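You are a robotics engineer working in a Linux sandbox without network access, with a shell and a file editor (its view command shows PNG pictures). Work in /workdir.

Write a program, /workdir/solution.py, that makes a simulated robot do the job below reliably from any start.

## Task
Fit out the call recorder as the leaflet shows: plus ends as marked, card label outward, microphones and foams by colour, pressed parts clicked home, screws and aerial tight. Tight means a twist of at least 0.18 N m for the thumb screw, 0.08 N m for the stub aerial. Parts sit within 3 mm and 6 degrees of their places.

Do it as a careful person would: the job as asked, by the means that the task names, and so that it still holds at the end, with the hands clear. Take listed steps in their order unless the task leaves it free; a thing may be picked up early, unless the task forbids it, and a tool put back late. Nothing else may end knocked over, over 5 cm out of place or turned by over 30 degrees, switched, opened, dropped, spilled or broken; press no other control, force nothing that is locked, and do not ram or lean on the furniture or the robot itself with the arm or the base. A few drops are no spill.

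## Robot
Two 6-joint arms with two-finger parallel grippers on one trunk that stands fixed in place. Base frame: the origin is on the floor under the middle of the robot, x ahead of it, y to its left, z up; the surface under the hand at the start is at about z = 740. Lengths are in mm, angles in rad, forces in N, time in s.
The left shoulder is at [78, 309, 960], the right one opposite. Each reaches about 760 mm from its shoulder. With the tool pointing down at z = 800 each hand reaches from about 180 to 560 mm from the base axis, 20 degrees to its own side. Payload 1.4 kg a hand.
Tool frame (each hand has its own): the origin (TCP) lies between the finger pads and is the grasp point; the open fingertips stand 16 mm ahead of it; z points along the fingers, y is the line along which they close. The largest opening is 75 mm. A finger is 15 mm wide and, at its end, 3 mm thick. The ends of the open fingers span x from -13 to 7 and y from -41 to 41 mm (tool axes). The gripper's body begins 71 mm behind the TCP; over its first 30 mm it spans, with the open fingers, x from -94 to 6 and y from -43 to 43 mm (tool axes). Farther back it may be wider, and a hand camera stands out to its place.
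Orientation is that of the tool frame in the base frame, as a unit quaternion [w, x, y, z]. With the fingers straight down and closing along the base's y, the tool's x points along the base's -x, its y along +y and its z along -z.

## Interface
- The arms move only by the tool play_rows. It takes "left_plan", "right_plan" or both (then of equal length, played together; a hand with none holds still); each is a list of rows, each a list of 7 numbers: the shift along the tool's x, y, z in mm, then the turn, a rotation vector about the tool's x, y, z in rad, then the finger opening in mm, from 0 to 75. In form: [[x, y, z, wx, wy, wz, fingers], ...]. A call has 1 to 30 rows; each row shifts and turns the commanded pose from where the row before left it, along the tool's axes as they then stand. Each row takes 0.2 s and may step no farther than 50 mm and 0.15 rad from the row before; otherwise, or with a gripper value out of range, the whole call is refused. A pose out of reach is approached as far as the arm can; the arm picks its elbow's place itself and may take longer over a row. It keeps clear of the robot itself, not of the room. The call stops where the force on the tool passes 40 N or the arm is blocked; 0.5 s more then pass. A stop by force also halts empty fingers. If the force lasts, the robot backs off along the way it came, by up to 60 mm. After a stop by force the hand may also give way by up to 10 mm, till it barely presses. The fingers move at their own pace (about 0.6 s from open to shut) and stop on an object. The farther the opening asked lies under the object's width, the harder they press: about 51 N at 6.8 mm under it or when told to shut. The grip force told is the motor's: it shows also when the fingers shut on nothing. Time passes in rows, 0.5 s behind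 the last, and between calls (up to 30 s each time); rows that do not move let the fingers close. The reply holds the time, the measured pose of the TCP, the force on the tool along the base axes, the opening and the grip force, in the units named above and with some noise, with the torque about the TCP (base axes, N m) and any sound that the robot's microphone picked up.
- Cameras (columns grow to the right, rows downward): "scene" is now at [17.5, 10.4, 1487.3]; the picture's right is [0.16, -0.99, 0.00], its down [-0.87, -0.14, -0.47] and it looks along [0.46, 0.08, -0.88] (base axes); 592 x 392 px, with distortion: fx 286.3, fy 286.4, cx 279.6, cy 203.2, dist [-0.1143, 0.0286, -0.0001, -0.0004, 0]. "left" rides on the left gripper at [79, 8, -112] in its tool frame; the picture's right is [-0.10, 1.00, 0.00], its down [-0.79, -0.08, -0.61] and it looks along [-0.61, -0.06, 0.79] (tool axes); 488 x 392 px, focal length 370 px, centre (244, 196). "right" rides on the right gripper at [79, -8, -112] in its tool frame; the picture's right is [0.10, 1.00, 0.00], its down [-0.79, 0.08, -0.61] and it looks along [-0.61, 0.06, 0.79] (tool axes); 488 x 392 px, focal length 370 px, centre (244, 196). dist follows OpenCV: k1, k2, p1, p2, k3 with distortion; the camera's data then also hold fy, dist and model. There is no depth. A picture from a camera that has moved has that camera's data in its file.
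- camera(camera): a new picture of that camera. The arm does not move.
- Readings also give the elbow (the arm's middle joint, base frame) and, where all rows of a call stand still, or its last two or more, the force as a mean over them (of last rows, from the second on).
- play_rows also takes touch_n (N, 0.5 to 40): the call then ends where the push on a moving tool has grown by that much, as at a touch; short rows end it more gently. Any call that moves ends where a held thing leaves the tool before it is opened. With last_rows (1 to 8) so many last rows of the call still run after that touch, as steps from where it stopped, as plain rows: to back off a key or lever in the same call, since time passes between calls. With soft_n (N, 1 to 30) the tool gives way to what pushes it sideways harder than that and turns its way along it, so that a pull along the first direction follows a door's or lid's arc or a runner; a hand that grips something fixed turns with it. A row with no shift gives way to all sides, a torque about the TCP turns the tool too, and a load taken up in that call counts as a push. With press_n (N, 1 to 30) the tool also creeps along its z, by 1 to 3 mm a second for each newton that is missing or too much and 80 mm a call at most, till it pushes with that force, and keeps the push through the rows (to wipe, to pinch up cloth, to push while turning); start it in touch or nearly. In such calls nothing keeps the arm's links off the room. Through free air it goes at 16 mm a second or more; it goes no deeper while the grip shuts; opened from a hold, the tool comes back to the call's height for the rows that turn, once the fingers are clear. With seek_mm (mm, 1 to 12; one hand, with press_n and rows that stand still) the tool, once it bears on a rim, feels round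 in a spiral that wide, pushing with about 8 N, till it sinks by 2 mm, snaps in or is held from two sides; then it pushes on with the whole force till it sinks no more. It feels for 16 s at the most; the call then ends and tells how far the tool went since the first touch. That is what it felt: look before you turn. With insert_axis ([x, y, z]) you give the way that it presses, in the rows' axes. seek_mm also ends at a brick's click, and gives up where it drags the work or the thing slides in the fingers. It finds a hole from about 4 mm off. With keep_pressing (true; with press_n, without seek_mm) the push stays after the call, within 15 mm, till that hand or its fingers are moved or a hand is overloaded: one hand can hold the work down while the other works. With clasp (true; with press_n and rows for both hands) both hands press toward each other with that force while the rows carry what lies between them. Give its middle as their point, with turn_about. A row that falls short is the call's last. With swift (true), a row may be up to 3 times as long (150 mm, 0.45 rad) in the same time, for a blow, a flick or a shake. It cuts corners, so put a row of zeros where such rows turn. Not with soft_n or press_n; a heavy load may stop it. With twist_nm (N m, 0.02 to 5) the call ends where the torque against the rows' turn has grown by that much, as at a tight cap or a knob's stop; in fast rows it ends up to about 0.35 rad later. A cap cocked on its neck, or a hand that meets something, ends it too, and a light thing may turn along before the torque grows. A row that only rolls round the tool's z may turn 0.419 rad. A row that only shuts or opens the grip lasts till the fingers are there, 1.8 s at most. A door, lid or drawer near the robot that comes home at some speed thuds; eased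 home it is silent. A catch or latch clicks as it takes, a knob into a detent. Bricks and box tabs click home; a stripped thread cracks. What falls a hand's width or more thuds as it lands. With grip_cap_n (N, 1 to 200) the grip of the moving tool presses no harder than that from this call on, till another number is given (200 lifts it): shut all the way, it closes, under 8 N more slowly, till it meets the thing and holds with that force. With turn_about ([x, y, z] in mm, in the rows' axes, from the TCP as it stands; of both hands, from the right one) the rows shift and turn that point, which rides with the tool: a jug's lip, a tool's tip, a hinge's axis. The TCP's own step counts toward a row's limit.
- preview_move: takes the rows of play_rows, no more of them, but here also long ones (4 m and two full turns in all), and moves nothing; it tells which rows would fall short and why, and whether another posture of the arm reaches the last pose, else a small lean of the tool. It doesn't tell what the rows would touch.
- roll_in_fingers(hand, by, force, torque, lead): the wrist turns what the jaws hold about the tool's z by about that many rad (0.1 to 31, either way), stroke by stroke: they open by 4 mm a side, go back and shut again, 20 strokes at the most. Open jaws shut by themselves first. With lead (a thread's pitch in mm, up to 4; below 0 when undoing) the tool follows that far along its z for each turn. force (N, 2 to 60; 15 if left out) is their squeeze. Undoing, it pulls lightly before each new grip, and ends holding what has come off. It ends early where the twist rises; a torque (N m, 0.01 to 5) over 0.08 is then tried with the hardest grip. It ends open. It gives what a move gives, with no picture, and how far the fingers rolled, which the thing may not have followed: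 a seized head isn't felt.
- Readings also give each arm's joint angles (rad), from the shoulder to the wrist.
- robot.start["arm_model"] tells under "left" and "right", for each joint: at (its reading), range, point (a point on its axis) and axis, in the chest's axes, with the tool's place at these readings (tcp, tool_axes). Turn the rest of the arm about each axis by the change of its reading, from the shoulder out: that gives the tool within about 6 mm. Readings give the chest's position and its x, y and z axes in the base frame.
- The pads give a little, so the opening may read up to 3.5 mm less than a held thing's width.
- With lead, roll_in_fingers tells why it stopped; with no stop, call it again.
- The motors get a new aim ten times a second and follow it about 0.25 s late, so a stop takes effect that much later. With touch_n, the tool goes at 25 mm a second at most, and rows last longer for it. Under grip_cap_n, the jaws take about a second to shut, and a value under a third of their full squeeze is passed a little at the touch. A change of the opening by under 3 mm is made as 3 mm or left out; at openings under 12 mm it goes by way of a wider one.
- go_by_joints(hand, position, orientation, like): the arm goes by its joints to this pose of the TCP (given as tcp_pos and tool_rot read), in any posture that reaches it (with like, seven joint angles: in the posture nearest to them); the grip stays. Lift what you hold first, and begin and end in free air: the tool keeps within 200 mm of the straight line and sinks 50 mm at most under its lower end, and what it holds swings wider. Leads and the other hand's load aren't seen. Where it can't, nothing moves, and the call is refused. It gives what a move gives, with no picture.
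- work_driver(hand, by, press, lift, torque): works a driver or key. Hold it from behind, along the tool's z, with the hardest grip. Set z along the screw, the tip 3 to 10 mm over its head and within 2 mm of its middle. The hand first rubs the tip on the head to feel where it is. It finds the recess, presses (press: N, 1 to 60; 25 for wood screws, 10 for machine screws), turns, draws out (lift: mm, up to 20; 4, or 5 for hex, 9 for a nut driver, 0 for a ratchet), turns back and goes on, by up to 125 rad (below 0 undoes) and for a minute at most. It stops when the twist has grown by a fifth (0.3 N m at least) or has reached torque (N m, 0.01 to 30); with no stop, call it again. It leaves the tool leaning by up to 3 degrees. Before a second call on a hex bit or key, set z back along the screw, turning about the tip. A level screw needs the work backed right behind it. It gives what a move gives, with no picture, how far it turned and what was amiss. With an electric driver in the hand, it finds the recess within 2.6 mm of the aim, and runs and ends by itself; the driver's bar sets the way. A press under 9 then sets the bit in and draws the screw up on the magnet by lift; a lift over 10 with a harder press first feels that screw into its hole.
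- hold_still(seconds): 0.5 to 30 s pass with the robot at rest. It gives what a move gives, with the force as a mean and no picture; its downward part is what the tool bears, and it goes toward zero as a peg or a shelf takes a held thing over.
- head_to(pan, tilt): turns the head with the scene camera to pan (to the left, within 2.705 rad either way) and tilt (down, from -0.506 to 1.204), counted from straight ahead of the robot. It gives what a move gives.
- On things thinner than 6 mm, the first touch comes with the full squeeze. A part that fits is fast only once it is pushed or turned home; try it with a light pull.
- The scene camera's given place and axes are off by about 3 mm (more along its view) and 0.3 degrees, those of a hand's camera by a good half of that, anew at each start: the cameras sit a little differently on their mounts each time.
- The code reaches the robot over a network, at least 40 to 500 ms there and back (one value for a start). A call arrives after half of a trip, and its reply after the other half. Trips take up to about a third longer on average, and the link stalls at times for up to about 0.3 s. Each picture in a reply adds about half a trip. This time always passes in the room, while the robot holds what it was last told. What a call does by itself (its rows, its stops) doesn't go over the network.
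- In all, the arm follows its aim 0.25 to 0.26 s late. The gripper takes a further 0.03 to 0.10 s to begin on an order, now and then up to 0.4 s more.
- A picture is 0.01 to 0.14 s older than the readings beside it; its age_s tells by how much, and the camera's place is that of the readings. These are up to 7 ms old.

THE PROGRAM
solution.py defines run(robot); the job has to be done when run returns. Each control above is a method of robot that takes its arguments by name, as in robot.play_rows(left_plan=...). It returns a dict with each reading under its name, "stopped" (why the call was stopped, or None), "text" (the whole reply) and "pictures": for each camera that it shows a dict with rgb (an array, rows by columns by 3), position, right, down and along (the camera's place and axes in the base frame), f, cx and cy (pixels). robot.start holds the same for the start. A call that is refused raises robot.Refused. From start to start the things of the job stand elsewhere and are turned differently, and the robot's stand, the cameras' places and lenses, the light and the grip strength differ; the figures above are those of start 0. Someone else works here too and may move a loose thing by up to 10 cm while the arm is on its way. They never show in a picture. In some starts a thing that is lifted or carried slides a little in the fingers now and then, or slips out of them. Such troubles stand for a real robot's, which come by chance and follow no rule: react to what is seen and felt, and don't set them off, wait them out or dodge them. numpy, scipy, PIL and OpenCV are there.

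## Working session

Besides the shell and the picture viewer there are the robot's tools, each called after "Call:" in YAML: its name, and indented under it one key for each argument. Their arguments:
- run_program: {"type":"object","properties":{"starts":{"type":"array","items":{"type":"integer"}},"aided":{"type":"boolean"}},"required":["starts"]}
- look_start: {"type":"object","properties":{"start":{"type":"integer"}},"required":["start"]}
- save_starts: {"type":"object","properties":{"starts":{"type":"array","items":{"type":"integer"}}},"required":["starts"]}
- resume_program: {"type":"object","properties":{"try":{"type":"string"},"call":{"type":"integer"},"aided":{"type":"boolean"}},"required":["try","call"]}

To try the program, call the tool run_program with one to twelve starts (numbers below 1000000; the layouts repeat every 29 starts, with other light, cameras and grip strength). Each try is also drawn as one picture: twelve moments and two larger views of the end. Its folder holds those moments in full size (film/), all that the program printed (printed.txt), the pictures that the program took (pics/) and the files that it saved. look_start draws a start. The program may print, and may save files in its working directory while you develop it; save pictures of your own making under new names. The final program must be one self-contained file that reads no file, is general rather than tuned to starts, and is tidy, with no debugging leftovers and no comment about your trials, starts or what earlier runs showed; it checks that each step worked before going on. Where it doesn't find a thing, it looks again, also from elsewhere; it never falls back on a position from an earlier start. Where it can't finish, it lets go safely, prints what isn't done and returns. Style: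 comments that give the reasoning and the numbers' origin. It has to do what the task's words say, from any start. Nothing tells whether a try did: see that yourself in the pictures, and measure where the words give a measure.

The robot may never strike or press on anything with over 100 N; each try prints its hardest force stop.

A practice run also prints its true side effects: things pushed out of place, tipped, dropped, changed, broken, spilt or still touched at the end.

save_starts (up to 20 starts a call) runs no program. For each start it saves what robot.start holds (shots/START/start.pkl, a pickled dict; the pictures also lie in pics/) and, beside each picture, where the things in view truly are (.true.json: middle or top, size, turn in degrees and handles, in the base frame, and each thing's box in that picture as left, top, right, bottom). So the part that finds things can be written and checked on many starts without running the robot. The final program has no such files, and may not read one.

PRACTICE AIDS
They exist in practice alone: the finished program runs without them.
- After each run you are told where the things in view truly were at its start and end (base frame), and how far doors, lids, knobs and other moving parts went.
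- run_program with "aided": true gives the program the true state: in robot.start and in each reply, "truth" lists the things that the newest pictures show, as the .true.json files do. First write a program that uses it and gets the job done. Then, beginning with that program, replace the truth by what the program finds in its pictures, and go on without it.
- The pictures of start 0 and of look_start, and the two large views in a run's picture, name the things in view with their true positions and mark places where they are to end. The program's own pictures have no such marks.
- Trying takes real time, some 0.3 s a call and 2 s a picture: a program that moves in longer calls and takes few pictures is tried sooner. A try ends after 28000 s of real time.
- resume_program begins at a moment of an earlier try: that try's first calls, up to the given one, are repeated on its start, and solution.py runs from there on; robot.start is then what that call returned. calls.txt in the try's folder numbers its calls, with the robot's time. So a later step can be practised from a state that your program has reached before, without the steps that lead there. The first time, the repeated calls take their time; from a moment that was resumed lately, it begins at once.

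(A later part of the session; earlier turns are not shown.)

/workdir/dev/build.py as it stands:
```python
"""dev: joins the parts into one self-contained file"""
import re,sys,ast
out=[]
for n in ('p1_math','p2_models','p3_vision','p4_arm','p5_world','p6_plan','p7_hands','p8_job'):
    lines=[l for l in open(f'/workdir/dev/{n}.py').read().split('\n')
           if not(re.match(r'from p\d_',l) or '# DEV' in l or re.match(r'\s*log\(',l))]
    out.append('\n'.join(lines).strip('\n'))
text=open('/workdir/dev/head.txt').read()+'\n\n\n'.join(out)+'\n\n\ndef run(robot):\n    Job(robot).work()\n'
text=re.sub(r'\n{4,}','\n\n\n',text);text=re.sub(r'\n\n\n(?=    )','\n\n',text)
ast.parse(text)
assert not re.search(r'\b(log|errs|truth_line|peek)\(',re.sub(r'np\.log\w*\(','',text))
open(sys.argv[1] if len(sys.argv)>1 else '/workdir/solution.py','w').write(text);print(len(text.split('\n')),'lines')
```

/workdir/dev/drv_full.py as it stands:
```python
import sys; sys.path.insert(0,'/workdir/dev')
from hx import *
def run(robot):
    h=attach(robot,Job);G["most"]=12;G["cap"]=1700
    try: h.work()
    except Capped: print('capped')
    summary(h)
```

```bash
cd /workdir && cat dev/p5_world.py
```

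```text
from p4_arm import *

# ------------------------------------------------------------------- world
HEAD_TILT = 1.03        # with it the head's camera sees the table from edge to edge
RESTING = np.array([1, 1, 0.02, 0.001, 0.001, 0.012])       # scatter of a thing on a level top, for each mm sideways
TUMBLE = np.array([0, 0, 3, 0.15, 0.15, 0.1])               # and what is added where it may be caught aslant


class World:
    """What the robot believes of the room, and how it looks at it."""

    def __init__(self, robot):
        self.robot, self.belief = robot, Belief()
        self.arms = [Arm(robot, self.belief, name) for name in ("left", "right")]
        self.head = Body(self.belief, "head")
        self.told_head = camera_pose(robot.start["pictures"]["scene"])
        self.head.put(self.told_head, np.repeat([3.5, 0.005], 3))
        self.table = self.spots = None      # two opposite corners, and points all over it
        self.gains = {}
        self.things = []
        # They are looked for in this order: large and plain things first.
        self.case, self.lid = self.add("case", CASE), self.add("lid", LID)
        self.board, self.block = self.add("board", BOARD), self.add("block", BLOCK)
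        self.leaflet = self.add("leaflet", LEAFLET)
        self.foams = {c: self.add(c + " foam", kind) for c, kind in FOAMS.items()}
        self.microphones = {c: self.add(c + " microphone", kind) for c, kind in MICROPHONES.items()}
        self.cells = [self.add(f"cell {k + 1}", CELL) for k in range(4)]
        self.aerial = self.add("aerial", AERIAL)
        self.screws = [self.add(f"screw {k + 1}", SCREW) for k in range(2)]
        self.card, self.drier = self.add("card", CARD), self.add("drier", DRIER)
        for arm in self.arms:
            self.measure_mount(arm, robot.start["pictures"][arm.name])

    def add(self, name, kind):
        self.things.append(Body(self.belief, name, kind))
        return self.things[-1]

    def known(self, but=()):
        return [b for b in self.things if b.known and b not in but]

    def items(self, but=()):
        return [b.item for b in self.known(but)]

    def other(self, arm):
        return self.arms[arm is self.arms[0]]

    def held(self, arm):
        return next((b for b in self.things if b.parent is arm), None)

    def inside(self, points):
        """How far points lie inside the table's edge."""
        return np.minimum(points[..., :2] - self.table[0], self.table[1] - points[..., :2]).min(-1)

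    def ground(self, points, but=()):
        """The height of the top that lies under each point."""
        points = np.atleast_2d(points)
        z = np.full(len(points), TABLE)
        for b in self.known(but):
            for pose, half, _ in b.kind.solids if b.kind.big and b is not self.leaflet else ():
                if half[0] > 100 and half[1] > 15:
                    T = b.pose @ pose
                    over = (np.abs(apply(inv(T), points)[:, :2]) < half[:2]).all(1)
                    z[over] = np.maximum(z[over], T[2, 3] + half[2])
        return z

    # ---------------------------------------------------------- pictures
    def measure_mount(self, arm, picture):
        """Finds the camera's place on the hand from the fingers' outlines. It
        differs from the mean by about 1 mm, 2 mm along the view, and 2 mrad."""
        rgb = picture["rgb"].astype(np.float32)
        rgb *= PAINTS[MAT] / np.percentile(rgb.reshape(-1, 3), 70, axis=0).astype(np.float32)
        view = View(rgb, picture["f"], (picture["cx"] - 0.5, picture["cy"] - 0.5), MOUNT[arm.name])
        items = hand_meshes(arm.side, arm.width)
        prior, x = np.diag(np.array([1, 1, 2.2, 0.0025, 0.0025, 0.0025]) ** -2.0), np.zeros(6)
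        for reach, blur in ((12, 6), (8, 3), (6, 2), (4, 1.4), (3, 1), (3, 0.8)):
            view.pose, H, g = MOUNT[arm.name] @ nudge(x), prior.copy(), prior @ x
            for k in (0, 1):
                outline, local = Outline(view, items, k, most=300), inv(view.pose) @ items[k][1]
                outline.search(reach)
                now = outline.offsets(local)
                miss, weight = outline.match(now, blur)
                weight *= (np.linalg.norm(outline.step, axis=1) > 50) / (1 + blur ** 2)
                J = np.array([(outline.offsets(inv(nudge(d)) @ local) - now) / d.sum() for d in STEPS]).T
                H, g = H + J.T @ (J * weight[:, None]), g + J.T @ (weight * miss)
            x -= np.linalg.solve(H, g)
        arm.mount = MOUNT[arm.name] @ nudge(x)

    def look(self, carrier):
        """A new picture from an arm or the head, taken at rest."""
        if carrier is self.head:
            return self.view(carrier, self.robot.camera(camera="scene")["pictures"]["scene"])
        for _ in range(3):      # the joints creep on for about a second
            before, picture = carrier.told, self.robot.camera(camera=carrier.name)["pictures"][carrier.name]
            carrier.take(self.robot.hold_still(seconds=0.5))
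            log("still?", gap(before, carrier.told) * (1, 1, 1, 1e3, 1e3, 1e3))  # DEV
            if norm(gap(before, carrier.told)[:3]) < 0.5:
                break
        return self.view(carrier, picture)

    def view(self, carrier, picture):
        rgb, f = picture["rgb"].astype(np.float32), picture["f"]
        centre = np.array([picture["cx"], picture["cy"]]) - 0.5
        blind = np.zeros(rgb.shape[:2], np.uint8)
        if picture.get("dist") is not None:
            K = np.array([[f, 0, centre[0]], [0, picture["fy"], centre[1]], [0, 0, 1]])
            centre = centre + 30        # room for the corners, which the lens draws in
            maps = cv2.initUndistortRectifyMap(K, np.array(picture["dist"], float), None, np.array(
                [[f, 0, centre[0]], [0, f, centre[1]], [0, 0, 1]]), (rgb.shape[1] + 60, rgb.shape[0] + 60), cv2.CV_32FC1)
            rgb = np.maximum(cv2.remap(rgb, *maps, cv2.INTER_CUBIC, borderMode=cv2.BORDER_REPLICATE), 0)
            blind = cv2.remap(blind, *maps, cv2.INTER_NEAREST, borderValue=1)
        if carrier is self.head:
            told = camera_pose(picture)
            self.head.local, self.told_head = self.head.local @ inv(self.told_head) @ told, told
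        view = View(rgb, f, centre, None)
        view.carrier, view.blind = carrier, blind
        self.aim_view(view)
        for arm in self.arms:
            if arm is carrier:
                view.robot = [(mesh, inv(arm.mount) @ pose) for mesh, pose in hand_meshes(arm.side, arm.width)]
            else:
                balls = moved(inv(view.pose), arm.balls(arm.q, hand_balls(arm.width)))
                for ball in balls[balls[:, 2] > 40]:
                    u, v = np.clip(view.pixels(ball[:3]), -9999, 9999).astype(int)
                    cv2.circle(blind, (int(u), int(v)), int((1.25 * ball[3] + 8) * f / ball[2]) + 1, 1, -1)
        self.balance(view)
        return view

    def aim_view(self, view):
        view.pose = self.head.pose if view.carrier is self.head else view.carrier.pose @ view.carrier.mount

    def balance(self, view):
        """Scales the colours so that the bare table looks like MAT, and marks where the table is."""
        h, w = view.blind.shape
        spots = view.at_height(np.stack(np.meshgrid(np.arange(w), np.arange(h)), -1), TABLE)[..., :2]
        if self.table is None:
            bare = (np.abs(spots - (500, 0)) < (230, 520)).all(-1)      # within the arms' reach there is table
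        else:
            bare = view.table = self.inside(spots) > 12
        bare = bare & (view.blind == 0) & (Drawing(view, self.items()).owner == -1)
        if bare.sum() > 8000 or view.carrier not in self.gains:
            values = view.raw[bare if bare.sum() > 500 else view.blind == 0]
            level = values.sum(1)
            low, high = np.percentile(level, (40, 85))          # shadows and strays are left out
            self.gains[view.carrier] = PAINTS[MAT] / np.median(values[(level >= low) & (level <= high)], 0)
        view.develop(self.gains[view.carrier])
        if self.table is None:
            like = (misfit(cv2.blur(view.rgb, (3, 3)), MAT) < 0.8) & (view.blind == 0)
            like &= (np.abs(spots - (550, 0)) < (420, 720)).all(-1)
            like = cv2.morphologyEx(like.astype(np.uint8), cv2.MORPH_OPEN, np.ones((7, 7), np.uint8))
            _, labels, stats, _ = cv2.connectedComponentsWithStats(like)
            self.table = np.percentile(spots[labels == 1 + stats[1:, 4].argmax()], (0.1, 99.9), axis=0)
            self.table[1, 0] = 970      # glare can whiten the far part, which is out of reach anyway
            spots = np.mgrid[150:850:50, -700:701:50, TABLE:TABLE + 1].reshape(3, -1).T
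            self.spots = spots[self.inside(spots) > 10]
            self.spots[:, 2] += 15
            self.balance(view)

    # ----------------------------------------------------------- measuring
    def doubt(self, view, body):
        """How the filter's errors move a body against a camera, and the covariance
        of that motion with what one look may be off by: some tenths of a pixel
        in an outline mislead most along the line of sight."""
        centre = body.centre
        A = body.motion(centre) - view.carrier.motion(centre)
        ray = centre - view.pose[:3, 3]
        pixel_size = norm(ray) / view.f
        noise = np.diag(np.repeat([0.3 * pixel_size, (0.35 if body.kind.big else 0.7) * pixel_size / body.kind.size], 3) ** 2)
        noise[:3, :3] += np.outer(ray, ray) * ((0.6 if body.kind.big else 0.7) * pixel_size / body.kind.size) ** 2
        return A, A @ self.belief.cov @ A.T + noise

    def sight(self, view, body, moved_by=0.0, enough=0.42, guesses=()):
        """Measures a body in a view. If it may have slid, by `moved_by` mm, it may also have tilted, lie end for end
        or be at one of the poses `guesses`. Returns the share of its outline that was found, or 0 if that wasn't enough."""
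        self.aim_view(view)
        group = [body] + [b for b in self.known() if b.rides(body)]
        others, cov, slid = self.items(group), self.belief.cov, self.freedom(body) * moved_by
        # Each account is a pose, its further scatter, and how much better it has to fit than the first.
        twins = [body.pose @ body.kind.twin] if moved_by and body.kind.twin is not None and (abs(body.pose[2, 2]) < 0.9 or body.kind.soft) else []
        if moved_by and body.kind is SCREW and body.parent is None:
            twins = self.rests(view, body)
        accounts = [(body.pose, 0 * slid, 0.0)]
        if moved_by:
            accounts += [(T, slid, 0.06) for T in [*twins, *guesses, body.pose]]
            accounts += [(T, slid + TUMBLE, 0.1) for T in [body.pose, *guesses[:1]] if not body.kind.turns]
        if moved_by and body is self.case:
            accounts += [(body.pose @ shift(x * X), slid, 0.1) for x in (-25, 25)]       # its clips repeat along it
        if body.kind.soft or body.kind in (BLOCK, BOARD) or (body is self.case and self.lid.parent is body):
            enough *= 0.7       # foam, wood and green on green have faint edges
        best = -np.inf, 0.0, cov, body.local, None
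        for k, (pose, spread, handicap) in enumerate(accounts):
            self.belief.cov, body.local = cov.copy(), inv(body.base) @ pose
            self.belief.loosen(body.slot, spread)
            A, S = self.doubt(view, body)
            found = fit(view, [b.item for b in group], others, body.centre, S)
            if found and found[1] >= enough:
                x, support, H, count = found
                # Even a wrong outline finds some edges by chance; a long one that fits tells the more.
                merit = support - 0.004 * x @ np.linalg.solve(S, x)
                evidence = count * (merit - handicap - 0.7 * enough)
                if evidence > best[0]:
                    best = evidence, merit, self.belief.cov, body.local, (A, S, x, np.linalg.inv(np.linalg.inv(S) + H))
            if best[1] > (0.6 if body.kind.big else 0.68) and k >= len(twins):
                break
        _, merit, self.belief.cov, body.local, measured = best
        if measured:
            self.belief.update(*measured)
            self.aim_view(view)
        return max(merit, 0.01) if measured else 0.0

    def realign(self, view, but):
        """A stretched arm can stray ten times as far as usual. Whether it has, the other things in its view tell."""
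        shares = self.shares(view)
        self.belief.loosen(view.carrier.astray, 10 * STRAY)
        for body in sorted(self.known([self.leaflet, *but]), key=lambda b: -shares[b]):
            if shares[body] > (0.1 if body.kind.big else 0.5) and body.parent is not view.carrier:
                self.sight(view, body, enough=0.5)

    def rests(self, view, screw):
        """A screw's head looks much the same from all sides and its steel shaft hardly shows, so
        every way of resting is tried about the head. Returns the three that fit a view best."""
        head, others, found = apply(screw.pose, SCREW_HEAD), self.items([screw]), []
        uv, ground = view.project(head), self.ground(head, [screw])[0]
        for tilt, height in SCREW.rests[:3 if ground < TABLE + 25 else 4]:      # the last is in a hole
            for yaw in np.arange(16) * np.pi / 8 if 0 < tilt < 3 else [0]:
                T = turn(yaw * Z) @ turn(tilt * Y) @ shift(-SCREW_HEAD)
                z = ground + height - apply(T, SCREW.middle)[2]
                outline = Outline(view, [(SCREW.mesh, shift(view.at_height(uv, z)) @ T)] + others, 0, 8)
                for score, d in outline.slide(12, 1) if outline.count >= 12 else ():
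                    found.append((np.sqrt(outline.count) * (score - 0.2), shift(view.at_height(uv + d, z)) @ T))
        return [T for _, T in sorted(found, key=lambda f: -f[0])[:3]]

    def shares(self, view):
        """How much of each known thing a view should show, 0 to 1; nothing of small things far off."""
        self.aim_view(view)
        things, owner, out = self.known(), Drawing(view, self.items()).owner, {}
        for body in things:
            local = apply(inv(view.pose) @ body.pose, body.kind.dots[0])
            uv = view.pixels(local)
            own = [k for k, b in enumerate(things) if b is body or b.rides(body)]
            out[body] = np.mean(((uv > 2) & (uv < view.size - 3)).all(1) & (local[:, 2] < (700 if body.kind.big else 480))
                                & (local[:, 2] > 40) & np.isin(pixel(owner, uv), own) & (pixel(view.blind, uv) == 0))
        return out

    def review(self, view):
        """Measures all that a hand's view should show, and searches it for what is missing."""
        shares = self.shares(view)
        for body in self.known([self.leaflet]):
            if shares[body] > (0.25 if body.kind.big else 0.55) and not (body.fitted and not body.kind.big):
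                if self.sight(view, body, 3 if body.sure else 6):
                    body.sure = True
                elif shares[body] > (0.6 if body.kind.big else 0.7) and not (body.fitted or isinstance(body.parent, Arm)):
                    if not body.sure:
                        self.lose(body)
                    body.sure = False
        for body, rivals in self.search(view, [b for b in self.things if not b.known and not b.kind.big]).items():
            if self.shares(view)[body] > 0.55:
                body.known = body.sure = bool(self.sight(view, body, 3, guesses=rivals + ([body.perch.pose] if body.perch else [])))
        local = apply(inv(view.pose), self.spots)
        uv, drawing = view.pixels(local), Drawing(view, self.items())
        seen = (((uv > 25) & (uv < view.size - 25)).all(1) & (local[:, 2] > 0) & (local[:, 2] < 480)
                & (pixel(drawing.near, uv) * (local[:, 2] - 25) < 1) & (pixel(view.blind, uv) == 0))
        for body in self.things:
            body.unseen = (body.unseen | body.sure) & (~seen | body.known)

    def lose(self, body):
        """A thing isn't where it was thought to be; it may be anywhere."""
        log("lost", body.name)
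        body.local, body.parent = body.pose, None
        body.known = body.sure = False

    def freedom(self, body):
        """How a body may shift and turn, in its parent's axes, for each mm that it slides."""
        if isinstance(body.parent, Arm):        # flat pads hold it in their plane, where it slides mostly downward
            x, _, z = np.maximum(np.abs(body.base[2, :3]), 0.4)
            return np.array([x, 0, z, 0, 0.005, 0] if body is self.card else [x, 0.05, z, 0.003, 0.03, 0.01])
        if body is self.leaflet:
            return np.array([2, 2, 0.5, 0.001, 0.004, 0.01])        # its stand isn't known exactly
        if body.kind.big:
            return RESTING * (1, 1, 1, 0.1, 0.1, 0.6)
        return np.array([1, 1, 0.15, 0.01, 0.01, 0.035])

    # ----------------------------------------------------------- searching
    def candidates(self, clues, body):
        """The likeliest ways for a body to rest in a view: [(score, mean, pose), ...]."""
        view, kind = clues.view, body.kind
        maps = clues.maps(kind)
        radius = kind.size * view.f / max(view.pose[2, 3] - TABLE, 60) * 0.85
        heat = cv2.GaussianBlur(np.maximum(maps[0].max(0), 0), (0, 0), 0.3 * radius)
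        v, u = np.nonzero((heat >= cv2.dilate(heat, np.ones((5, 5), np.uint8))) & (heat > 0.04))
        seeds = np.c_[u, v][np.argsort(-heat[v, u])]
        seeds = seeds[:5 if kind.big else 16]
        spread = square(9) * 0.65 * radius
        uv, seed = (seeds[:, None] + spread).reshape(-1, 2), np.repeat(np.arange(len(seeds)), len(spread))
        levels = [TABLE] if kind.big else np.unique(np.r_[TABLE, self.ground(view.at_height(uv, TABLE + 25), [body]).round(1)])
        found = {}
        for r, (tilt, height) in enumerate(kind.rests if len(uv) else ()):
            centres = np.vstack([view.at_height(uv, z + height) for z in levels])
            z = centres[:, 2] - height
            fits = kind.big | (np.abs(self.ground(centres, [body]) - z) < 0.2)
            if height < kind.length / 2 - 1 and not tilt:
                fits &= z > TABLE + 25          # sunk into a hole, which only the block and the case have
            centres, owner = centres[fits], np.tile(seed, len(levels))[fits]
            if body is self.leaflet:
                yaws = [0.0]                    # it faces the robot
            else:
                yaws = np.arange(0, 2 * np.pi / max(kind.turns, 1), np.pi / 8) if tilt or kind.turns else [0.0]
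            for yaw in yaws if len(centres) else ():
                total = clues.weigh(kind, maps, turn(yaw * Z) @ turn(tilt * Y), centres, 2)[0]
                for s in np.unique(owner):
                    k = np.where(owner == s, total, -np.inf).argmax()
                    key = (s, r, len(yaws) > 1 and int(yaw / np.pi * 2 + 0.01))
                    if key not in found or total[k] > found[key][0]:
                        found[key] = total[k], centres[k], yaw, tilt
        out = []
        for _, centre, yaw, tilt in sorted(found.values(), key=lambda f: -f[0])[:8]:
            for step in (1, 0.6, 0.35, 0.2, 0.1):
                centres = centre + np.c_[square(5) * kind.size * 0.2 * step, np.zeros(25)]
                tries = [(clues.weigh(kind, maps, turn(a * Z) @ turn(tilt * Y), centres), a)
                         for a in (yaw + step * np.array([0, -0.25, 0.25]) if tilt or kind.turns else [yaw])]
                (total, mean, _), yaw = max(tries, key=lambda t: t[0][0].max())
                centre = centres[total.argmax()]
            # Where it is a close call, a thing that can stand is taken to stand.
            out.append((total.max() * (1 if tilt else 1.1), mean[total.argmax()], shift(centre) @ turn(yaw * Z) @ turn(tilt * Y) @ shift(-kind.middle)))
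        return sorted(out, key=lambda c: -c[0])

    def search(self, view, bodies):
        """Looks for unknown bodies anywhere in a view. Parts resemble each other, so whichever explains
        most takes its place first. Returns those found, each with other ways in which it may rest there."""
        if not bodies:
            return {}
        self.aim_view(view)
        clues, found = Clues(view, self.items(), 1 if view.carrier is self.head else 4), {}
        queue = [[np.inf, None, b] for b in bodies]
        while queue:
            # Large things come first and in their order, as the others lie on and behind them.
            _, poses, body = queue[0] if queue[0][2].kind.big else max(queue, key=lambda e: e[0])
            if poses is None:
                scores, means, poses = zip(*(self.candidates(clues, body) or [(0, 0, None)]))
                for e in queue:
                    if e[2].kind is body.kind:
                        e[:2] = scores[0], poses
                if means[0] < (0.5 if body.kind.big else 0.12):
                    queue = [e for e in queue if e[2].kind is not body.kind]
                continue
            queue = [[score, None, b] for score, _, b in queue if b is not body]
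            self.anchor(view, body, poses[0])
            if body.kind.big:
                self.sight(view, body, enough=0.25)
            if body is self.lid:
                self.read_lid(view)
            clues.explain(self.items(), view.window(body.kind.mesh, body.pose, 6))
            found[body] = [T for T in poses if norm(apply(T, body.kind.middle) - body.centre) < body.kind.size
                           and T[:3, 2] @ body.pose[:3, 2] < 0.97][:4]
        return found

    def read_lid(self, view):
        """Only its lettering tells the lid's sides apart. The bold line is on its -y side."""
        ink = []
        for y in (-34, 34):
            strip = apply(inv(view.pose) @ self.lid.pose, np.c_[square(40) * (70, 16) + (0, y), np.full(1600, 23)])
            grey = pixel(view.rgb.sum(-1), view.pixels(strip))
            ink.append(np.maximum(grey - np.median(grey), 0).mean())
        log("ink", ink)  # DEV
        if ink[1] > ink[0]:
            self.lid.local = self.lid.local @ turn(np.pi * Z)

    def tell_planks(self, view):
        """The board and the block look much alike, so each is also tried in the other's place."""
        pair, cov = (self.board, self.block), np.diag(np.square(10 * self.freedom(self.board)))

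        def support(body, pose):
            found = fit(view, [(body.kind.mesh, pose)], self.items(pair), apply(pose, body.kind.middle), cov)
            return found[1] if found else 0

        poses = [b.pose for b in pair]
        if sum(map(support, pair, poses[::-1])) > sum(map(support, pair, poses)):
            for body, pose in zip(pair, poses[::-1]):
                self.anchor(view, body, pose)
                self.sight(view, body, 8, enough=0.25)

    def anchor(self, view, body, pose):
        """Puts a body where a view shows it; sideways it shares that camera's errors."""
        body.put(pose, np.zeros(6))
        A = view.carrier.motion(body.centre) * np.array([1, 1, 0, 0, 0, 1])[:, None]
        cov = self.belief.cov
        cov[body.slot] = A @ cov
        cov[:, body.slot] = cov @ A.T
        self.belief.loosen(body.slot, self.freedom(body) * (2 + 0.005 * norm(body.centre - view.pose[:3, 3])))
```

```bash
cd /workdir && (time python dev/dry.py 0 5 2>&1 | tail -5) & cd /workdir && (time python dev/dry.py 9 22 2>&1 | tail -5); wait; python dev/build.py tmp/built.py && cp dev/drv_full.py solution.py
```

```text
Traceback (most recent call last):
  File "/workdir/dev/dry.py", line 50, in <module>
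    t=time.time();j=Dry(n,TR[n][1]);j.work();c=j.world.case.pose;print(j.line,'| case',c[:2,3].round(),round(np.degrees(yaw_of(c))),round(time.time()-t),'s',flush=True)
                          ~~^^^
KeyError: 0
Traceback (most recent call last):
  File "/workdir/dev/dry.py", line 50, in <module>
    t=time.time();j=Dry(n,TR[n][1]);j.work();c=j.world.case.pose;print(j.line,'| case',c[:2,3].round(),round(np.degrees(yaw_of(c))),round(time.time()-t),'s',flush=True)
                          ~~^^^
KeyError: 9
2746 lines
real	0m0.618s
user	0m0.563s
sys	0m0.041s

real	0m0.650s
user	0m0.585s
sys	0m0.049s
```

```bash
cd /workdir && (time python dev/dry.py 29 34 2>&1 | tail -5) & cd /workdir && (time python dev/dry.py 38 41 2>&1 | tail -5); wait
```

```text
The recorder is fitted out.
38: R:case15>15(T) L:c215>15 L:c115>0 L:c421>15 DRAG:cell 3[-97.  26.] L:c345>0(T) R:c30>0 L:card0 LEAN1111>0 L:drier0>0 L:lid40>40(T) L:lid15>15 R:s20>0(T) R:s225>65(turn16) L:s10>0(T) L:s135>55(turn16) R:aerial0>0(turn6) R:re16>4(T) R:re39>55 R:ye15>15 R:rm0>0 R:ym0>0 | case [310.   0.] 90 48 s
The recorder is fitted out.
41: R:c40>0(T) L:c30>0(T) R:case30>30(T) R:c40>0 L:c115>15 R:c30>0 R:c240>40(T) R:c20>0 L:card15 LEAN0101>15 L:drier0>0 L:lid40>40(T) L:lid15>15 R:s10>0(turn16) R:s20>0(turn13) R:aerial0>0(turn16) R:re15>16(T) R:re29>65 R:ye29>65 R:rm0>0 R:ym0>0 | case [ 350. -125.] 180 49 s
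The recorder is fitted out.
29: L:c10>0(T) R:case40>40(T) L:c30>0 L:c20>0 L:c10>0 L:c415>15 L:card0 LEAN1111>0 L:drier0>0(T) R:drier40>50 DRAG:lid[-66.  18.] L:lid40>40(T) L:lid0>0 R:s135>55(turn16) R:s23>3(T) R:s227>45(turn16) R:aerial0>0(turn16) R:re29>65 R:ye15>15 R:rm0>0 R:ym15>15 | case [350. 100.] 120 48 s
The recorder is fitted out.
34: L:c20>0(T) R:c415>15(T) L:case40>40(T) R:c20>0 R:c415>15 L:c10>0 L:c30>0 L:card15 LEAN1111>15 L:drier0>0 L:lid53>53(T) R:lid15>15 R:s10>0(turn16) R:s28>0(T) R:s235>55(turn16) R:aerial0>0(turn16) DRAG:red microphone[-80. -46.] R:rm30>30(T) R:re36>36(T) L:re39>55 R:ye29>29(T) R:ye39>55 R:rm0>0 R:ym15>15 | case [350.  75.] 105 71 s
real	1m37.438s
user	1m36.272s
sys	0m0.056s

real	1m59.279s
user	1m58.253s
sys	0m0.388s
```

Call:
run_program:
  starts: [87,92,94,96,97,103,104,107,110,112,115,89]
  aided: true

```text
start 87: the program ran to its end; ended at 2608 s after 1329 calls; force stops 0; side effects: none; picture: runs/034_start87/film.png
truly, at the start (base frame, mm): recorder case middle [685.0, -21.0, 764.0], turned 86.0 degrees; drier canister middle [427.0, 339.0, 749.0], turned 90.0 degrees; recorder lid middle [714.0, 382.0, 760.0], turned -74.0 degrees; recorder cell middle [358.0, 112.0, 753.0], turned 44.0 degrees; recorder cell middle [480.0, 444.0, 753.0], turned 117.0 degrees; recorder cell middle [281.0, 269.0, 753.0], turned 139.0 degrees; recorder cell middle [448.0, -53.0, 753.0], turned 129.0 degrees; memory card middle [480.0, 343.0, 765.0], turned -90.0 degrees; thumb screw middle [332.0, -227.0, 753.0], turned 68.0 degrees; thumb screw middle [266.0, -215.0, 749.0], turned 66.0 degrees; stub aerial middle [535.0, -334.0, 804.0], turned -93.0 degrees; red microphone middle [622.0, -176.0, 750.0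], turned 161.0 degrees; yellow microphone middle [537.0, -229.0, 790.0], turned -93.0 degrees; red foam windshield middle [477.0, -166.0, 790.0], turned -93.0 degrees; yellow foam windshield middle [474.0, -226.0, 790.0], turned -93.0 degrees; drilled block middle [506.0, -258.0, 759.0], turned -93.0 degrees
truly, at the end (base frame, mm): recorder case middle [354.0, 96.0, 764.0], turned 120.0 degrees; recorder lid middle [372.0, 106.0, 782.0], turned 120.0 degrees; thumb screw middle [424.0, 18.0, 785.0], turned -75.0 degrees; thumb screw middle [321.0, 194.0, 785.0], turned -5.0 degrees; stub aerial middle [302.0, 65.0, 815.0], turned 167.0 degrees; red microphone middle [345.0, -8.0, 801.0], turned -66.0 degrees; yellow microphone middle [260.0, 139.0, 801.0], turned -31.0 degrees; red foam windshield middle [345.0, -8.0, 829.0], turned -57.0 degrees; yellow foam windshield middle [260.0, 139.0, 829.0], turned -105.0 degrees
t 2608 calls 1329 undone []

start 92: the program ran to its end; ended at 3124 s after 1632 calls; force stops 0; side effects: rec foam on the floor; picture: runs/034_start92/film.png
truly, at the start (base frame, mm): recorder case middle [694.0, 59.0, 764.0], turned 28.0 degrees; drier canister middle [475.0, 329.0, 755.0], turned -108.0 degrees; recorder lid middle [777.0, 362.0, 760.0], turned -179.0 degrees; recorder cell middle [341.0, 329.0, 753.0], turned -57.0 degrees; recorder cell middle [395.0, 102.0, 753.0], turned -84.0 degrees; recorder cell middle [525.0, 326.0, 762.0], turned -47.0 degrees; recorder cell middle [435.0, 13.0, 753.0], turned -20.0 degrees; memory card middle [544.0, 394.0, 765.0], turned -93.0 degrees; thumb screw middle [477.0, -243.0, 770.0], turned -104.0 degrees; thumb screw middle [473.0, -362.0, 752.0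], turned -111.0 degrees; stub aerial middle [526.0, -302.0, 804.0], turned -104.0 degrees; red microphone middle [719.0, -120.0, 750.0], turned -79.0 degrees; yellow microphone middle [669.0, -234.0, 750.0], turned -134.0 degrees; red foam windshield middle [503.0, -126.0, 790.0], turned -104.0 degrees; yellow foam windshield middle [489.0, -184.0, 790.0], turned -104.0 degrees; cell board middle [576.0, 314.0, 750.0], turned -93.0 degrees
truly, at the end (base frame, mm): recorder case middle [375.0, 72.0, 764.0], turned 106.0 degrees; recorder lid middle [395.0, 77.0, 782.0], turned 106.0 degrees; thumb screw middle [423.0, -20.0, 785.0], turned -142.0 degrees; thumb screw middle [366.0, 176.0, 785.0], turned -62.0 degrees; stub aerial middle [317.0, 55.0, 815.0], turned 137.0 degrees; yellow microphone middle [293.0, 137.0, 801.0], turned -92.0 degrees; red foam windshield middle [341.0, -26.0, 829.0], turned -89.0 degrees; drilled block middle [513.0, -222.0, 759.0], turned -104.0 degrees
capped
t 3124 calls 1632 undone ['yellow foam']

start 94: the program ran to its end; ended at 2248 s after 1206 calls; force stops 0; side effects: none; picture: runs/034_start94/film.png
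truly, at the start (base frame, mm): recorder case middle [384.0, 74.0, 764.0], turned 7.0 degrees; drier canister middle [627.0, 126.0, 755.0], turned -93.0 degrees; recorder lid middle [741.0, 408.0, 760.0], turned -120.0 degrees; recorder cell middle [573.0, 225.0, 753.0], turned 134.0 degrees; recorder cell middle [366.0, 236.0, 753.0], turned -25.0 degrees; recorder cell middle [629.0, 50.0, 753.0], turned 154.0 degrees; recorder cell middle [310.0, 338.0, 753.0], turned -174.0 degrees; memory card middle [494.0, 482.0, 765.0], turned -94.0 degrees; thumb screw middle [315.0, -160.0, 749.0], turned 16.0 degrees; thumb screw middle [455.0, -348.0, 752.0], turned -146.0 degrees; red microphone middle [631.0, -48.0, 750.0], turned -84.0 degrees; yellow microphone middle [622.0, -174.0, 750.0], turned -12.0 degrees; red foam windshield middle [501.0, -79.0, 790.0], turned -91.0 degrees; yellow foam windshield middle [500.0, -139.0, 790.0], turned -91.0 degrees; drilled block middle [533.0, -170.0, 759.0], turned -91.0 degrees; cell board middle [524.0, 402.0, 750.0], turned -94.0 degrees
truly, at the end (base frame, mm): recorder case middle [305.0, 6.0, 764.0], turned -91.0 degrees; recorder lid middle [283.0, 7.0, 782.0], turned -91.0 degrees; thumb screw middle [285.0, 108.0, 785.0], turned -172.0 degrees; thumb screw middle [283.0, -96.0, 785.0], turned 62.0 degrees; stub aerial middle [365.0, 6.0, 815.0], turned 168.0 degrees; red microphone middle [366.0, 91.0, 801.0], turned -166.0 degrees; yellow microphone middle [364.0, -79.0, 801.0], turned -101.0 degrees; red foam windshield middle [366.0, 91.0, 829.0], turned -58.0 degrees; yellow foam windshield middle [364.0, -79.0, 829.0], turned -85.0 degrees
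t 2248 calls 1206 undone []

start 96: the program ran to its end; ended at 2241 s after 1237 calls; force stops 0; side effects: none; picture: runs/034_start96/film.png
truly, at the start (base frame, mm): recorder case middle [372.0, 74.0, 764.0], turned -6.0 degrees; drier canister middle [408.0, 331.0, 764.0], turned 166.0 degrees; recorder lid middle [653.0, 345.0, 760.0], turned -106.0 degrees; recorder cell middle [580.0, 124.0, 753.0], turned -95.0 degrees; recorder cell middle [419.0, 251.0, 762.0], turned -138.0 degrees; recorder cell middle [728.0, 70.0, 753.0], turned 55.0 degrees; recorder cell middle [577.0, 555.0, 753.0], turned 59.0 degrees; memory card middle [444.0, 400.0, 765.0], turned -112.0 degrees; thumb screw middle [281.0, -156.0, 753.0], turned -146.0 degrees; thumb screw middle [371.0, -271.0, 753.0], turned -120.0 degrees; stub aerial middle [554.0, -265.0, 804.0], turned -87.0 degrees; red microphone middle [618.0, -99.0, 750.0], turned 19.0 degrees; yellow microphone middle [547.0, -160.0, 790.0], turned -87.0 degrees; red foam windshield middle [481.0, -103.0, 790.0], turned -87.0 degrees; yellow foam windshield middle [484.0, -163.0, 790.0], turned -87.0 degrees; cell board middle [446.0, 315.0, 750.0], turned -112.0 degrees
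truly, at the end (base frame, mm): recorder case middle [311.0, 4.0, 764.0], turned 91.0 degrees; recorder lid middle [332.0, 5.0, 782.0], turned 91.0 degrees; thumb screw middle [330.0, 106.0, 785.0], turned -178.0 degrees; thumb screw middle [333.0, -98.0, 785.0], turned 166.0 degrees; stub aerial middle [251.0, 3.0, 815.0], turned 78.0 degrees; red microphone middle [252.0, -82.0, 801.0], turned -46.0 degrees; yellow microphone middle [250.0, 88.0, 801.0], turned -37.0 degrees; red foam windshield middle [252.0, -82.0, 829.0], turned 25.0 degrees; yellow foam windshield middle [250.0, 88.0, 829.0], turned -49.0 degrees
t 2241 calls 1237 undone []

start 97: the program ran to its end; ended at 2345 s after 1134 calls; force stops 0; side effects: none; picture: runs/034_start97/film.png
truly, at the start (base frame, mm): recorder case middle [480.0, 60.0, 764.0], turned 10.0 degrees; drier canister middle [691.0, 172.0, 755.0], turned 28.0 degrees; recorder lid middle [732.0, 513.0, 760.0], turned -177.0 degrees; recorder cell middle [382.0, 531.0, 753.0], turned 131.0 degrees; recorder cell middle [682.0, 303.0, 753.0], turned -70.0 degrees; recorder cell middle [517.0, 526.0, 753.0], turned -48.0 degrees; recorder cell middle [309.0, 140.0, 753.0], turned 58.0 degrees; memory card middle [480.0, 443.0, 765.0], turned -90.0 degrees; thumb screw middle [480.0, -205.0, 770.0], turned -90.0 degrees; thumb screw middle [600.0, -355.0, 752.0], turned -75.0 degrees; stub aerial middle [542.0, -250.0, 804.0], turned -90.0 degrees; red microphone middle [618.0, -85.0, 750.0], turned -94.0 degrees; yellow microphone middle [607.0, -189.0, 750.0], turned -90.0 degrees; red foam windshield middle [477.0, -85.0, 790.0], turned -90.0 degrees; yellow foam windshield middle [477.0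, -145.0, 790.0], turned -90.0 degrees; cell board middle [515.0, 365.0, 750.0], turned -90.0 degrees
truly, at the end (base frame, mm): recorder case middle [304.0, -49.0, 764.0], turned -90.0 degrees; recorder lid middle [283.0, -49.0, 782.0], turned -90.0 degrees; thumb screw middle [283.0, 53.0, 785.0], turned 54.0 degrees; thumb screw middle [282.0, -151.0, 785.0], turned 6.0 degrees; stub aerial middle [364.0, -49.0, 815.0], turned 146.0 degrees; red microphone middle [364.0, 36.0, 801.0], turned 57.0 degrees; yellow microphone middle [363.0, -134.0, 801.0], turned -100.0 degrees; red foam windshield middle [364.0, 36.0, 829.0], turned 140.0 degrees; yellow foam windshield middle [363.0, -134.0, 829.0], turned 113.0 degrees
t 2344 calls 1134 undone []

start 103: the program ran to its end; ended at 1930 s after 1082 calls; force stops 0; side effects: none; picture: runs/034_start103/film.png
truly, at the start (base frame, mm): recorder case middle [528.0, -6.0, 764.0], turned -89.0 degrees; drier canister middle [575.0, 297.0, 764.0], turned 158.0 degrees; recorder lid middle [723.0, 128.0, 760.0], turned 99.0 degrees; recorder cell middle [387.0, -57.0, 753.0], turned -79.0 degrees; recorder cell middle [406.0, 303.0, 753.0], turned -73.0 degrees; recorder cell middle [481.0, 451.0, 753.0], turned -169.0 degrees; recorder cell middle [679.0, 298.0, 753.0], turned -150.0 degrees; memory card middle [485.0, 371.0, 765.0], turned -92.0 degrees; thumb screw middle [470.0, -310.0, 770.0], turned -92.0 degrees; thumb screw middle [382.0, -355.0, 753.0], turned -178.0 degrees; stub aerial middle [530.0, -358.0, 804.0], turned -92.0 degrees; red microphone middle [615.0, -189.0, 750.0], turned -155.0 degrees; yellow microphone middle [532.0, -253.0, 790.0], turned -92.0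 degrees; red foam windshield middle [471.0, -190.0, 790.0], turned -92.0 degrees; yellow foam windshield middle [469.0, -250.0, 790.0], turned -92.0 degrees; cell board middle [517.0, 291.0, 750.0], turned -92.0 degrees
truly, at the end (base frame, mm): recorder case middle [369.0, 84.0, 764.0], turned 179.0 degrees; recorder lid middle [369.0, 105.0, 782.0], turned 179.0 degrees; thumb screw middle [471.0, 103.0, 785.0], turned -12.0 degrees; thumb screw middle [267.0, 106.0, 785.0], turned 24.0 degrees; stub aerial middle [368.0, 24.0, 815.0], turned 130.0 degrees; red microphone middle [453.0, 22.0, 801.0], turned -80.0 degrees; yellow microphone middle [283.0, 25.0, 801.0], turned -33.0 degrees; red foam windshield middle [453.0, 22.0, 829.0], turned -96.0 degrees; yellow foam windshield middle [283.0, 25.0, 829.0], turned -20.0 degrees
t 1930 calls 1082 undone []

start 104: the program ran to its end; ended at 2376 s after 1300 calls; force stops 0; side effects: none; picture: runs/034_start104/film.png
truly, at the start (base frame, mm): recorder case middle [408.0, -202.0, 764.0], turned 161.0 degrees; drier canister middle [278.0, 47.0, 755.0], turned 167.0 degrees; recorder lid middle [683.0, 171.0, 760.0], turned 92.0 degrees; recorder cell middle [713.0, -27.0, 753.0], turned 110.0 degrees; recorder cell middle [688.0, -259.0, 753.0], turned -15.0 degrees; recorder cell middle [553.0, 109.0, 762.0], turned 142.0 degrees; recorder cell middle [441.0, 216.0, 753.0], turned 30.0 degrees; memory card middle [475.0, 124.0, 765.0], turned -89.0 degrees; thumb screw middle [414.0, -497.0, 752.0], turned 134.0 degrees; thumb screw middle [343.0, -599.0, 752.0], turned -159.0 degrees; stub aerial middle [525.0, -542.0, 804.0], turned -93.0 degrees; red microphone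 middle [592.0, -351.0, 750.0], turned -10.0 degrees; yellow microphone middle [596.0, -482.0, 750.0], turned 8.0 degrees; red foam windshield middle [468.0, -374.0, 790.0], turned -93.0 degrees; yellow foam windshield middle [465.0, -434.0, 790.0], turned -93.0 degrees; drilled block middle [497.0, -465.0, 759.0], turned -93.0 degrees
truly, at the end (base frame, mm): recorder case middle [405.0, -201.0, 764.0], turned 162.0 degrees; recorder lid middle [412.0, -182.0, 782.0], turned 161.0 degrees; thumb screw middle [509.0, -214.0, 785.0], turned 0.0 degrees; thumb screw middle [315.0, -149.0, 785.0], turned 28.0 degrees; stub aerial middle [386.0, -258.0, 815.0], turned 91.0 degrees; red microphone middle [467.0, -285.0, 801.0], turned -152.0 degrees; red foam windshield middle [467.0, -285.0, 829.0], turned -75.0 degrees; yellow foam windshield middle [306.0, -232.0, 829.0], turned -56.0 degrees
t 2376 calls 1300 undone []

start 107: the program ran to its end; ended at 2265 s after 1131 calls; force stops 0; side effects: none; picture: runs/034_start107/film.png
truly, at the start (base frame, mm): recorder case middle [528.0, 95.0, 764.0], turned -79.0 degrees; recorder lid middle [723.0, 233.0, 760.0], turned 85.0 degrees; recorder cell middle [614.0, 299.0, 753.0], turned -101.0 degrees; recorder cell middle [367.0, 193.0, 753.0], turned -28.0 degrees; recorder cell middle [550.0, 543.0, 753.0], turned -22.0 degrees; recorder cell middle [349.0, 283.0, 753.0], turned 83.0 degrees; memory card middle [480.0, 443.0, 765.0], turned -90.0 degrees; thumb screw middle [339.0, -73.0, 749.0], turned -135.0 degrees; thumb screw middle [379.0, -305.0, 752.0], turned -130.0 degrees; stub aerial middle [546.0, -283.0, 804.0], turned -83.0 degrees; red microphone middle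 [628.0, -105.0, 750.0], turned 77.0 degrees; yellow microphone middle [531.0, -179.0, 790.0], turned -83.0 degrees; red foam windshield middle [462.0, -127.0, 790.0], turned -83.0 degrees; yellow foam windshield middle [469.0, -186.0, 790.0], turned -83.0 degrees; cell board middle [515.0, 365.0, 750.0], turned -90.0 degrees; drilled block middle [505.0, -212.0, 759.0], turned -83.0 degrees
truly, at the end (base frame, mm): recorder case middle [316.0, -23.0, 764.0], turned 90.0 degrees; recorder lid middle [336.0, -22.0, 782.0], turned 91.0 degrees; thumb screw middle [336.0, 80.0, 785.0], turned -136.0 degrees; thumb screw middle [337.0, -124.0, 785.0], turned 27.0 degrees; stub aerial middle [256.0, -23.0, 815.0], turned -152.0 degrees; red microphone middle [256.0, -108.0, 801.0], turned -41.0 degrees; yellow microphone middle [255.0, 62.0, 801.0], turned 121.0 degrees; red foam windshield middle [256.0, -108.0, 829.0], turned 7.0 degrees; yellow foam windshield middle [255.0, 62.0, 829.0], turned 136.0 degrees
t 2264 calls 1131 undone []

start 110: the program ran to its end; ended at 2469 s after 1340 calls; force stops 0; side effects: none; picture: runs/034_start110/film.png
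truly, at the start (base frame, mm): recorder case middle [472.0, -55.0, 764.0], turned -89.0 degrees; drier canister middle [356.0, 312.0, 749.0], turned 71.0 degrees; recorder lid middle [699.0, 265.0, 760.0], turned -4.0 degrees; recorder cell middle [477.0, 282.0, 762.0], turned -130.0 degrees; recorder cell middle [331.0, 47.0, 753.0], turned -143.0 degrees; recorder cell middle [359.0, 407.0, 753.0], turned -89.0 degrees; recorder cell middle [614.0, -24.0, 753.0], turned 94.0 degrees; memory card middle [414.0, 302.0, 765.0], turned -108.0 degrees; thumb screw middle [332.0, -301.0, 753.0], turned 131.0 degrees; thumb screw middle [372.0, -468.0, 753.0], turned -100.0 degrees; stub aerial middle [513.0, -394.0, 804.0], turned -91.0 degrees; red microphone middle [568.0, -260.0, 750.0], turned -3.0 degrees; yellow microphone middle [609.0, -323.0, 750.0], turned 107.0 degrees; red foam windshield middle [451.0, -228.0, 790.0], turned -91.0 degrees; yellow foam windshield middle [450.0, -288.0, 790.0], turned -91.0 degrees; cell board middle [422.0, 217.0, 750.0], turned -108.0 degrees
truly, at the end (base frame, mm): recorder case middle [301.0, -128.0, 764.0], turned -91.0 degrees; recorder lid middle [281.0, -127.0, 782.0], turned -91.0 degrees; thumb screw middle [279.0, -229.0, 785.0], turned -3.0 degrees; thumb screw middle [282.0, -25.0, 785.0], turned 139.0 degrees; stub aerial middle [361.0, -129.0, 815.0], turned 162.0 degrees; yellow microphone middle [360.0, -214.0, 801.0], turned -128.0 degrees; red foam windshield middle [363.0, -44.0, 829.0], turned 142.0 degrees; yellow foam windshield middle [360.0, -214.0, 829.0], turned 163.0 degrees
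t 2469 calls 1340 undone []

start 112: the program ran to its end; ended at 2203 s after 1274 calls; force stops 0; side effects: none; picture: runs/034_start112/film.png
truly, at the start (base frame, mm): recorder case middle [435.0, -179.0, 764.0], turned -164.0 degrees; drier canister middle [353.0, -17.0, 755.0], turned -98.0 degrees; recorder lid middle [696.0, -199.0, 760.0], turned -80.0 degrees; recorder cell middle [607.0, 212.0, 753.0], turned 174.0 degrees; recorder cell middle [684.0, 83.0, 753.0], turned -95.0 degrees; recorder cell middle [600.0, 130.0, 753.0], turned -35.0 degrees; recorder cell middle [723.0, -14.0, 753.0], turned 161.0 degrees; memory card middle [448.0, 176.0, 765.0], turned -88.0 degrees; thumb screw middle [422.0, -487.0, 770.0], turned -98.0 degrees; thumb screw middle [414.0, -547.0, 770.0], turned -98.0 degrees; stub aerial middle [478.0, -540.0, 804.0], turned -98.0 degrees; red microphone middle [683.0, -374.0, 750.0], turned -57.0 degrees; yellow microphone middle [548.0, -421.0, 750.0], turned -11.0 degrees; red foam windshield middle [435.0, -368.0, 790.0], turned -98.0 degrees; yellow foam windshield middle [427.0, -427.0, 790.0], turned -98.0 degrees; drilled block middle [456.0, -462.0, 759.0], turned -98.0 degrees
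truly, at the end (base frame, mm): recorder case middle [300.0, -180.0, 764.0], turned -89.0 degrees; recorder lid middle [279.0, -180.0, 782.0], turned -89.0 degrees; thumb screw middle [277.0, -78.0, 785.0], turned 162.0 degrees; thumb screw middle [280.0, -282.0, 785.0], turned 159.0 degrees; stub aerial middle [360.0, -179.0, 815.0], turned 59.0 degrees; red microphone middle [358.0, -94.0, 801.0], turned 162.0 degrees; yellow microphone middle [361.0, -264.0, 801.0], turned -58.0 degrees; red foam windshield middle [358.0, -94.0, 829.0], turned 149.0 degrees; yellow foam windshield middle [361.0, -264.0, 829.0], turned 40.0 degrees; drilled block middle [455.0, -461.0, 759.0], turned -98.0 degrees
t 2203 calls 1274 undone []

start 115: the program ran to its end; ended at 2322 s after 1240 calls; force stops 0; side effects: none; picture: runs/034_start115/film.png
truly, at the start (base frame, mm): recorder case middle [446.0, 119.0, 764.0], turned 9.0 degrees; drier canister middle [647.0, 420.0, 755.0], turned 85.0 degrees; recorder lid middle [802.0, 387.0, 760.0], turned 104.0 degrees; recorder cell middle [436.0, 353.0, 761.0], turned -8.0 degrees; recorder cell middle [350.0, 388.0, 753.0], turned 151.0 degrees; recorder cell middle [666.0, 333.0, 753.0], turned -139.0 degrees; recorder cell middle [638.0, 155.0, 753.0], turned -144.0 degrees; memory card middle [471.0, 420.0, 765.0], turned -89.0 degrees; thumb screw middle [279.0, -174.0, 753.0], turned -10.0 degrees; thumb screw middle [512.0, -377.0, 749.0], turned -93.0 degrees; stub aerial middle [542.0, -250.0, 804.0], turned -90.0 degrees; red microphone middle [588.0, -100.0, 750.0], turned -27.0 degrees; yellow microphone middle [540.0, -145.0, 790.0], turned -90.0 degrees; red foam windshield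 middle [477.0, -85.0, 790.0], turned -90.0 degrees; yellow foam windshield middle [477.0, -145.0, 790.0], turned -90.0 degrees; cell board middle [508.0, 343.0, 750.0], turned -89.0 degrees
truly, at the end (base frame, mm): recorder case middle [309.0, 3.0, 764.0], turned -90.0 degrees; recorder lid middle [288.0, 3.0, 782.0], turned -90.0 degrees; thumb screw middle [288.0, -99.0, 785.0], turned -4.0 degrees; thumb screw middle [288.0, 105.0, 785.0], turned 175.0 degrees; stub aerial middle [369.0, 3.0, 815.0], turned 146.0 degrees; red microphone middle [369.0, 88.0, 801.0], turned -150.0 degrees; yellow microphone middle [369.0, -82.0, 801.0], turned 94.0 degrees; red foam windshield middle [369.0, 88.0, 829.0], turned -40.0 degrees; yellow foam windshield middle [369.0, -82.0, 829.0], turned -68.0 degrees
t 2322 calls 1240 undone []

start 89: the program ran to its end; ended at 2367 s after 1403 calls; force stops 0; side effects: none; picture: runs/034_start89/film.png
truly, at the start (base frame, mm): recorder case middle [506.0, -158.0, 764.0], turned -88.0 degrees; drier canister middle [674.0, -80.0, 755.0], turned -109.0 degrees; recorder lid middle [664.0, 257.0, 760.0], turned -81.0 degrees; recorder cell middle [334.0, 3.0, 753.0], turned -178.0 degrees; recorder cell middle [660.0, -218.0, 753.0], turned -98.0 degrees; recorder cell middle [470.0, 42.0, 762.0], turned 47.0 degrees; recorder cell middle [312.0, 116.0, 753.0], turned -92.0 degrees; memory card middle [442.0, 196.0, 765.0], turned -94.0 degrees; thumb screw middle [277.0, -415.0, 753.0], turned 95.0 degrees; thumb screw middle [352.0, -591.0, 752.0], turned -150.0 degrees; stub aerial middle [532.0, -522.0, 804.0], turned -111.0 degrees; red microphone middle [626.0, -392.0, 750.0],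 turned -166.0 degrees; yellow microphone middle [568.0, -423.0, 790.0], turned -111.0 degrees; red foam windshield middle [531.0, -344.0, 790.0], turned -111.0 degrees; yellow foam windshield middle [509.0, -400.0, 790.0], turned -111.0 degrees; drilled block middle [529.0, -440.0, 759.0], turned -111.0 degrees
truly, at the end (base frame, mm): recorder case middle [348.0, -122.0, 764.0], turned -179.0 degrees; recorder lid middle [348.0, -101.0, 782.0], turned -179.0 degrees; thumb screw middle [450.0, -100.0, 785.0], turned -6.0 degrees; thumb screw middle [246.0, -102.0, 785.0], turned 171.0 degrees; stub aerial middle [349.0, -182.0, 815.0], turned -74.0 degrees; red foam windshield middle [531.0, -344.0, 790.0], turned -111.0 degrees; yellow foam windshield middle [510.0, -400.0, 790.0], turned -111.0 degrees; drilled block middle [530.0, -440.0, 759.0], turned -111.0 degrees; cell board middle [472.0, 116.0, 750.0], turned -93.0 degrees
capped
t 2367 calls 1403 undone ['red microphone', 'yellow microphone', 'red foam', 'yellow foam']
```

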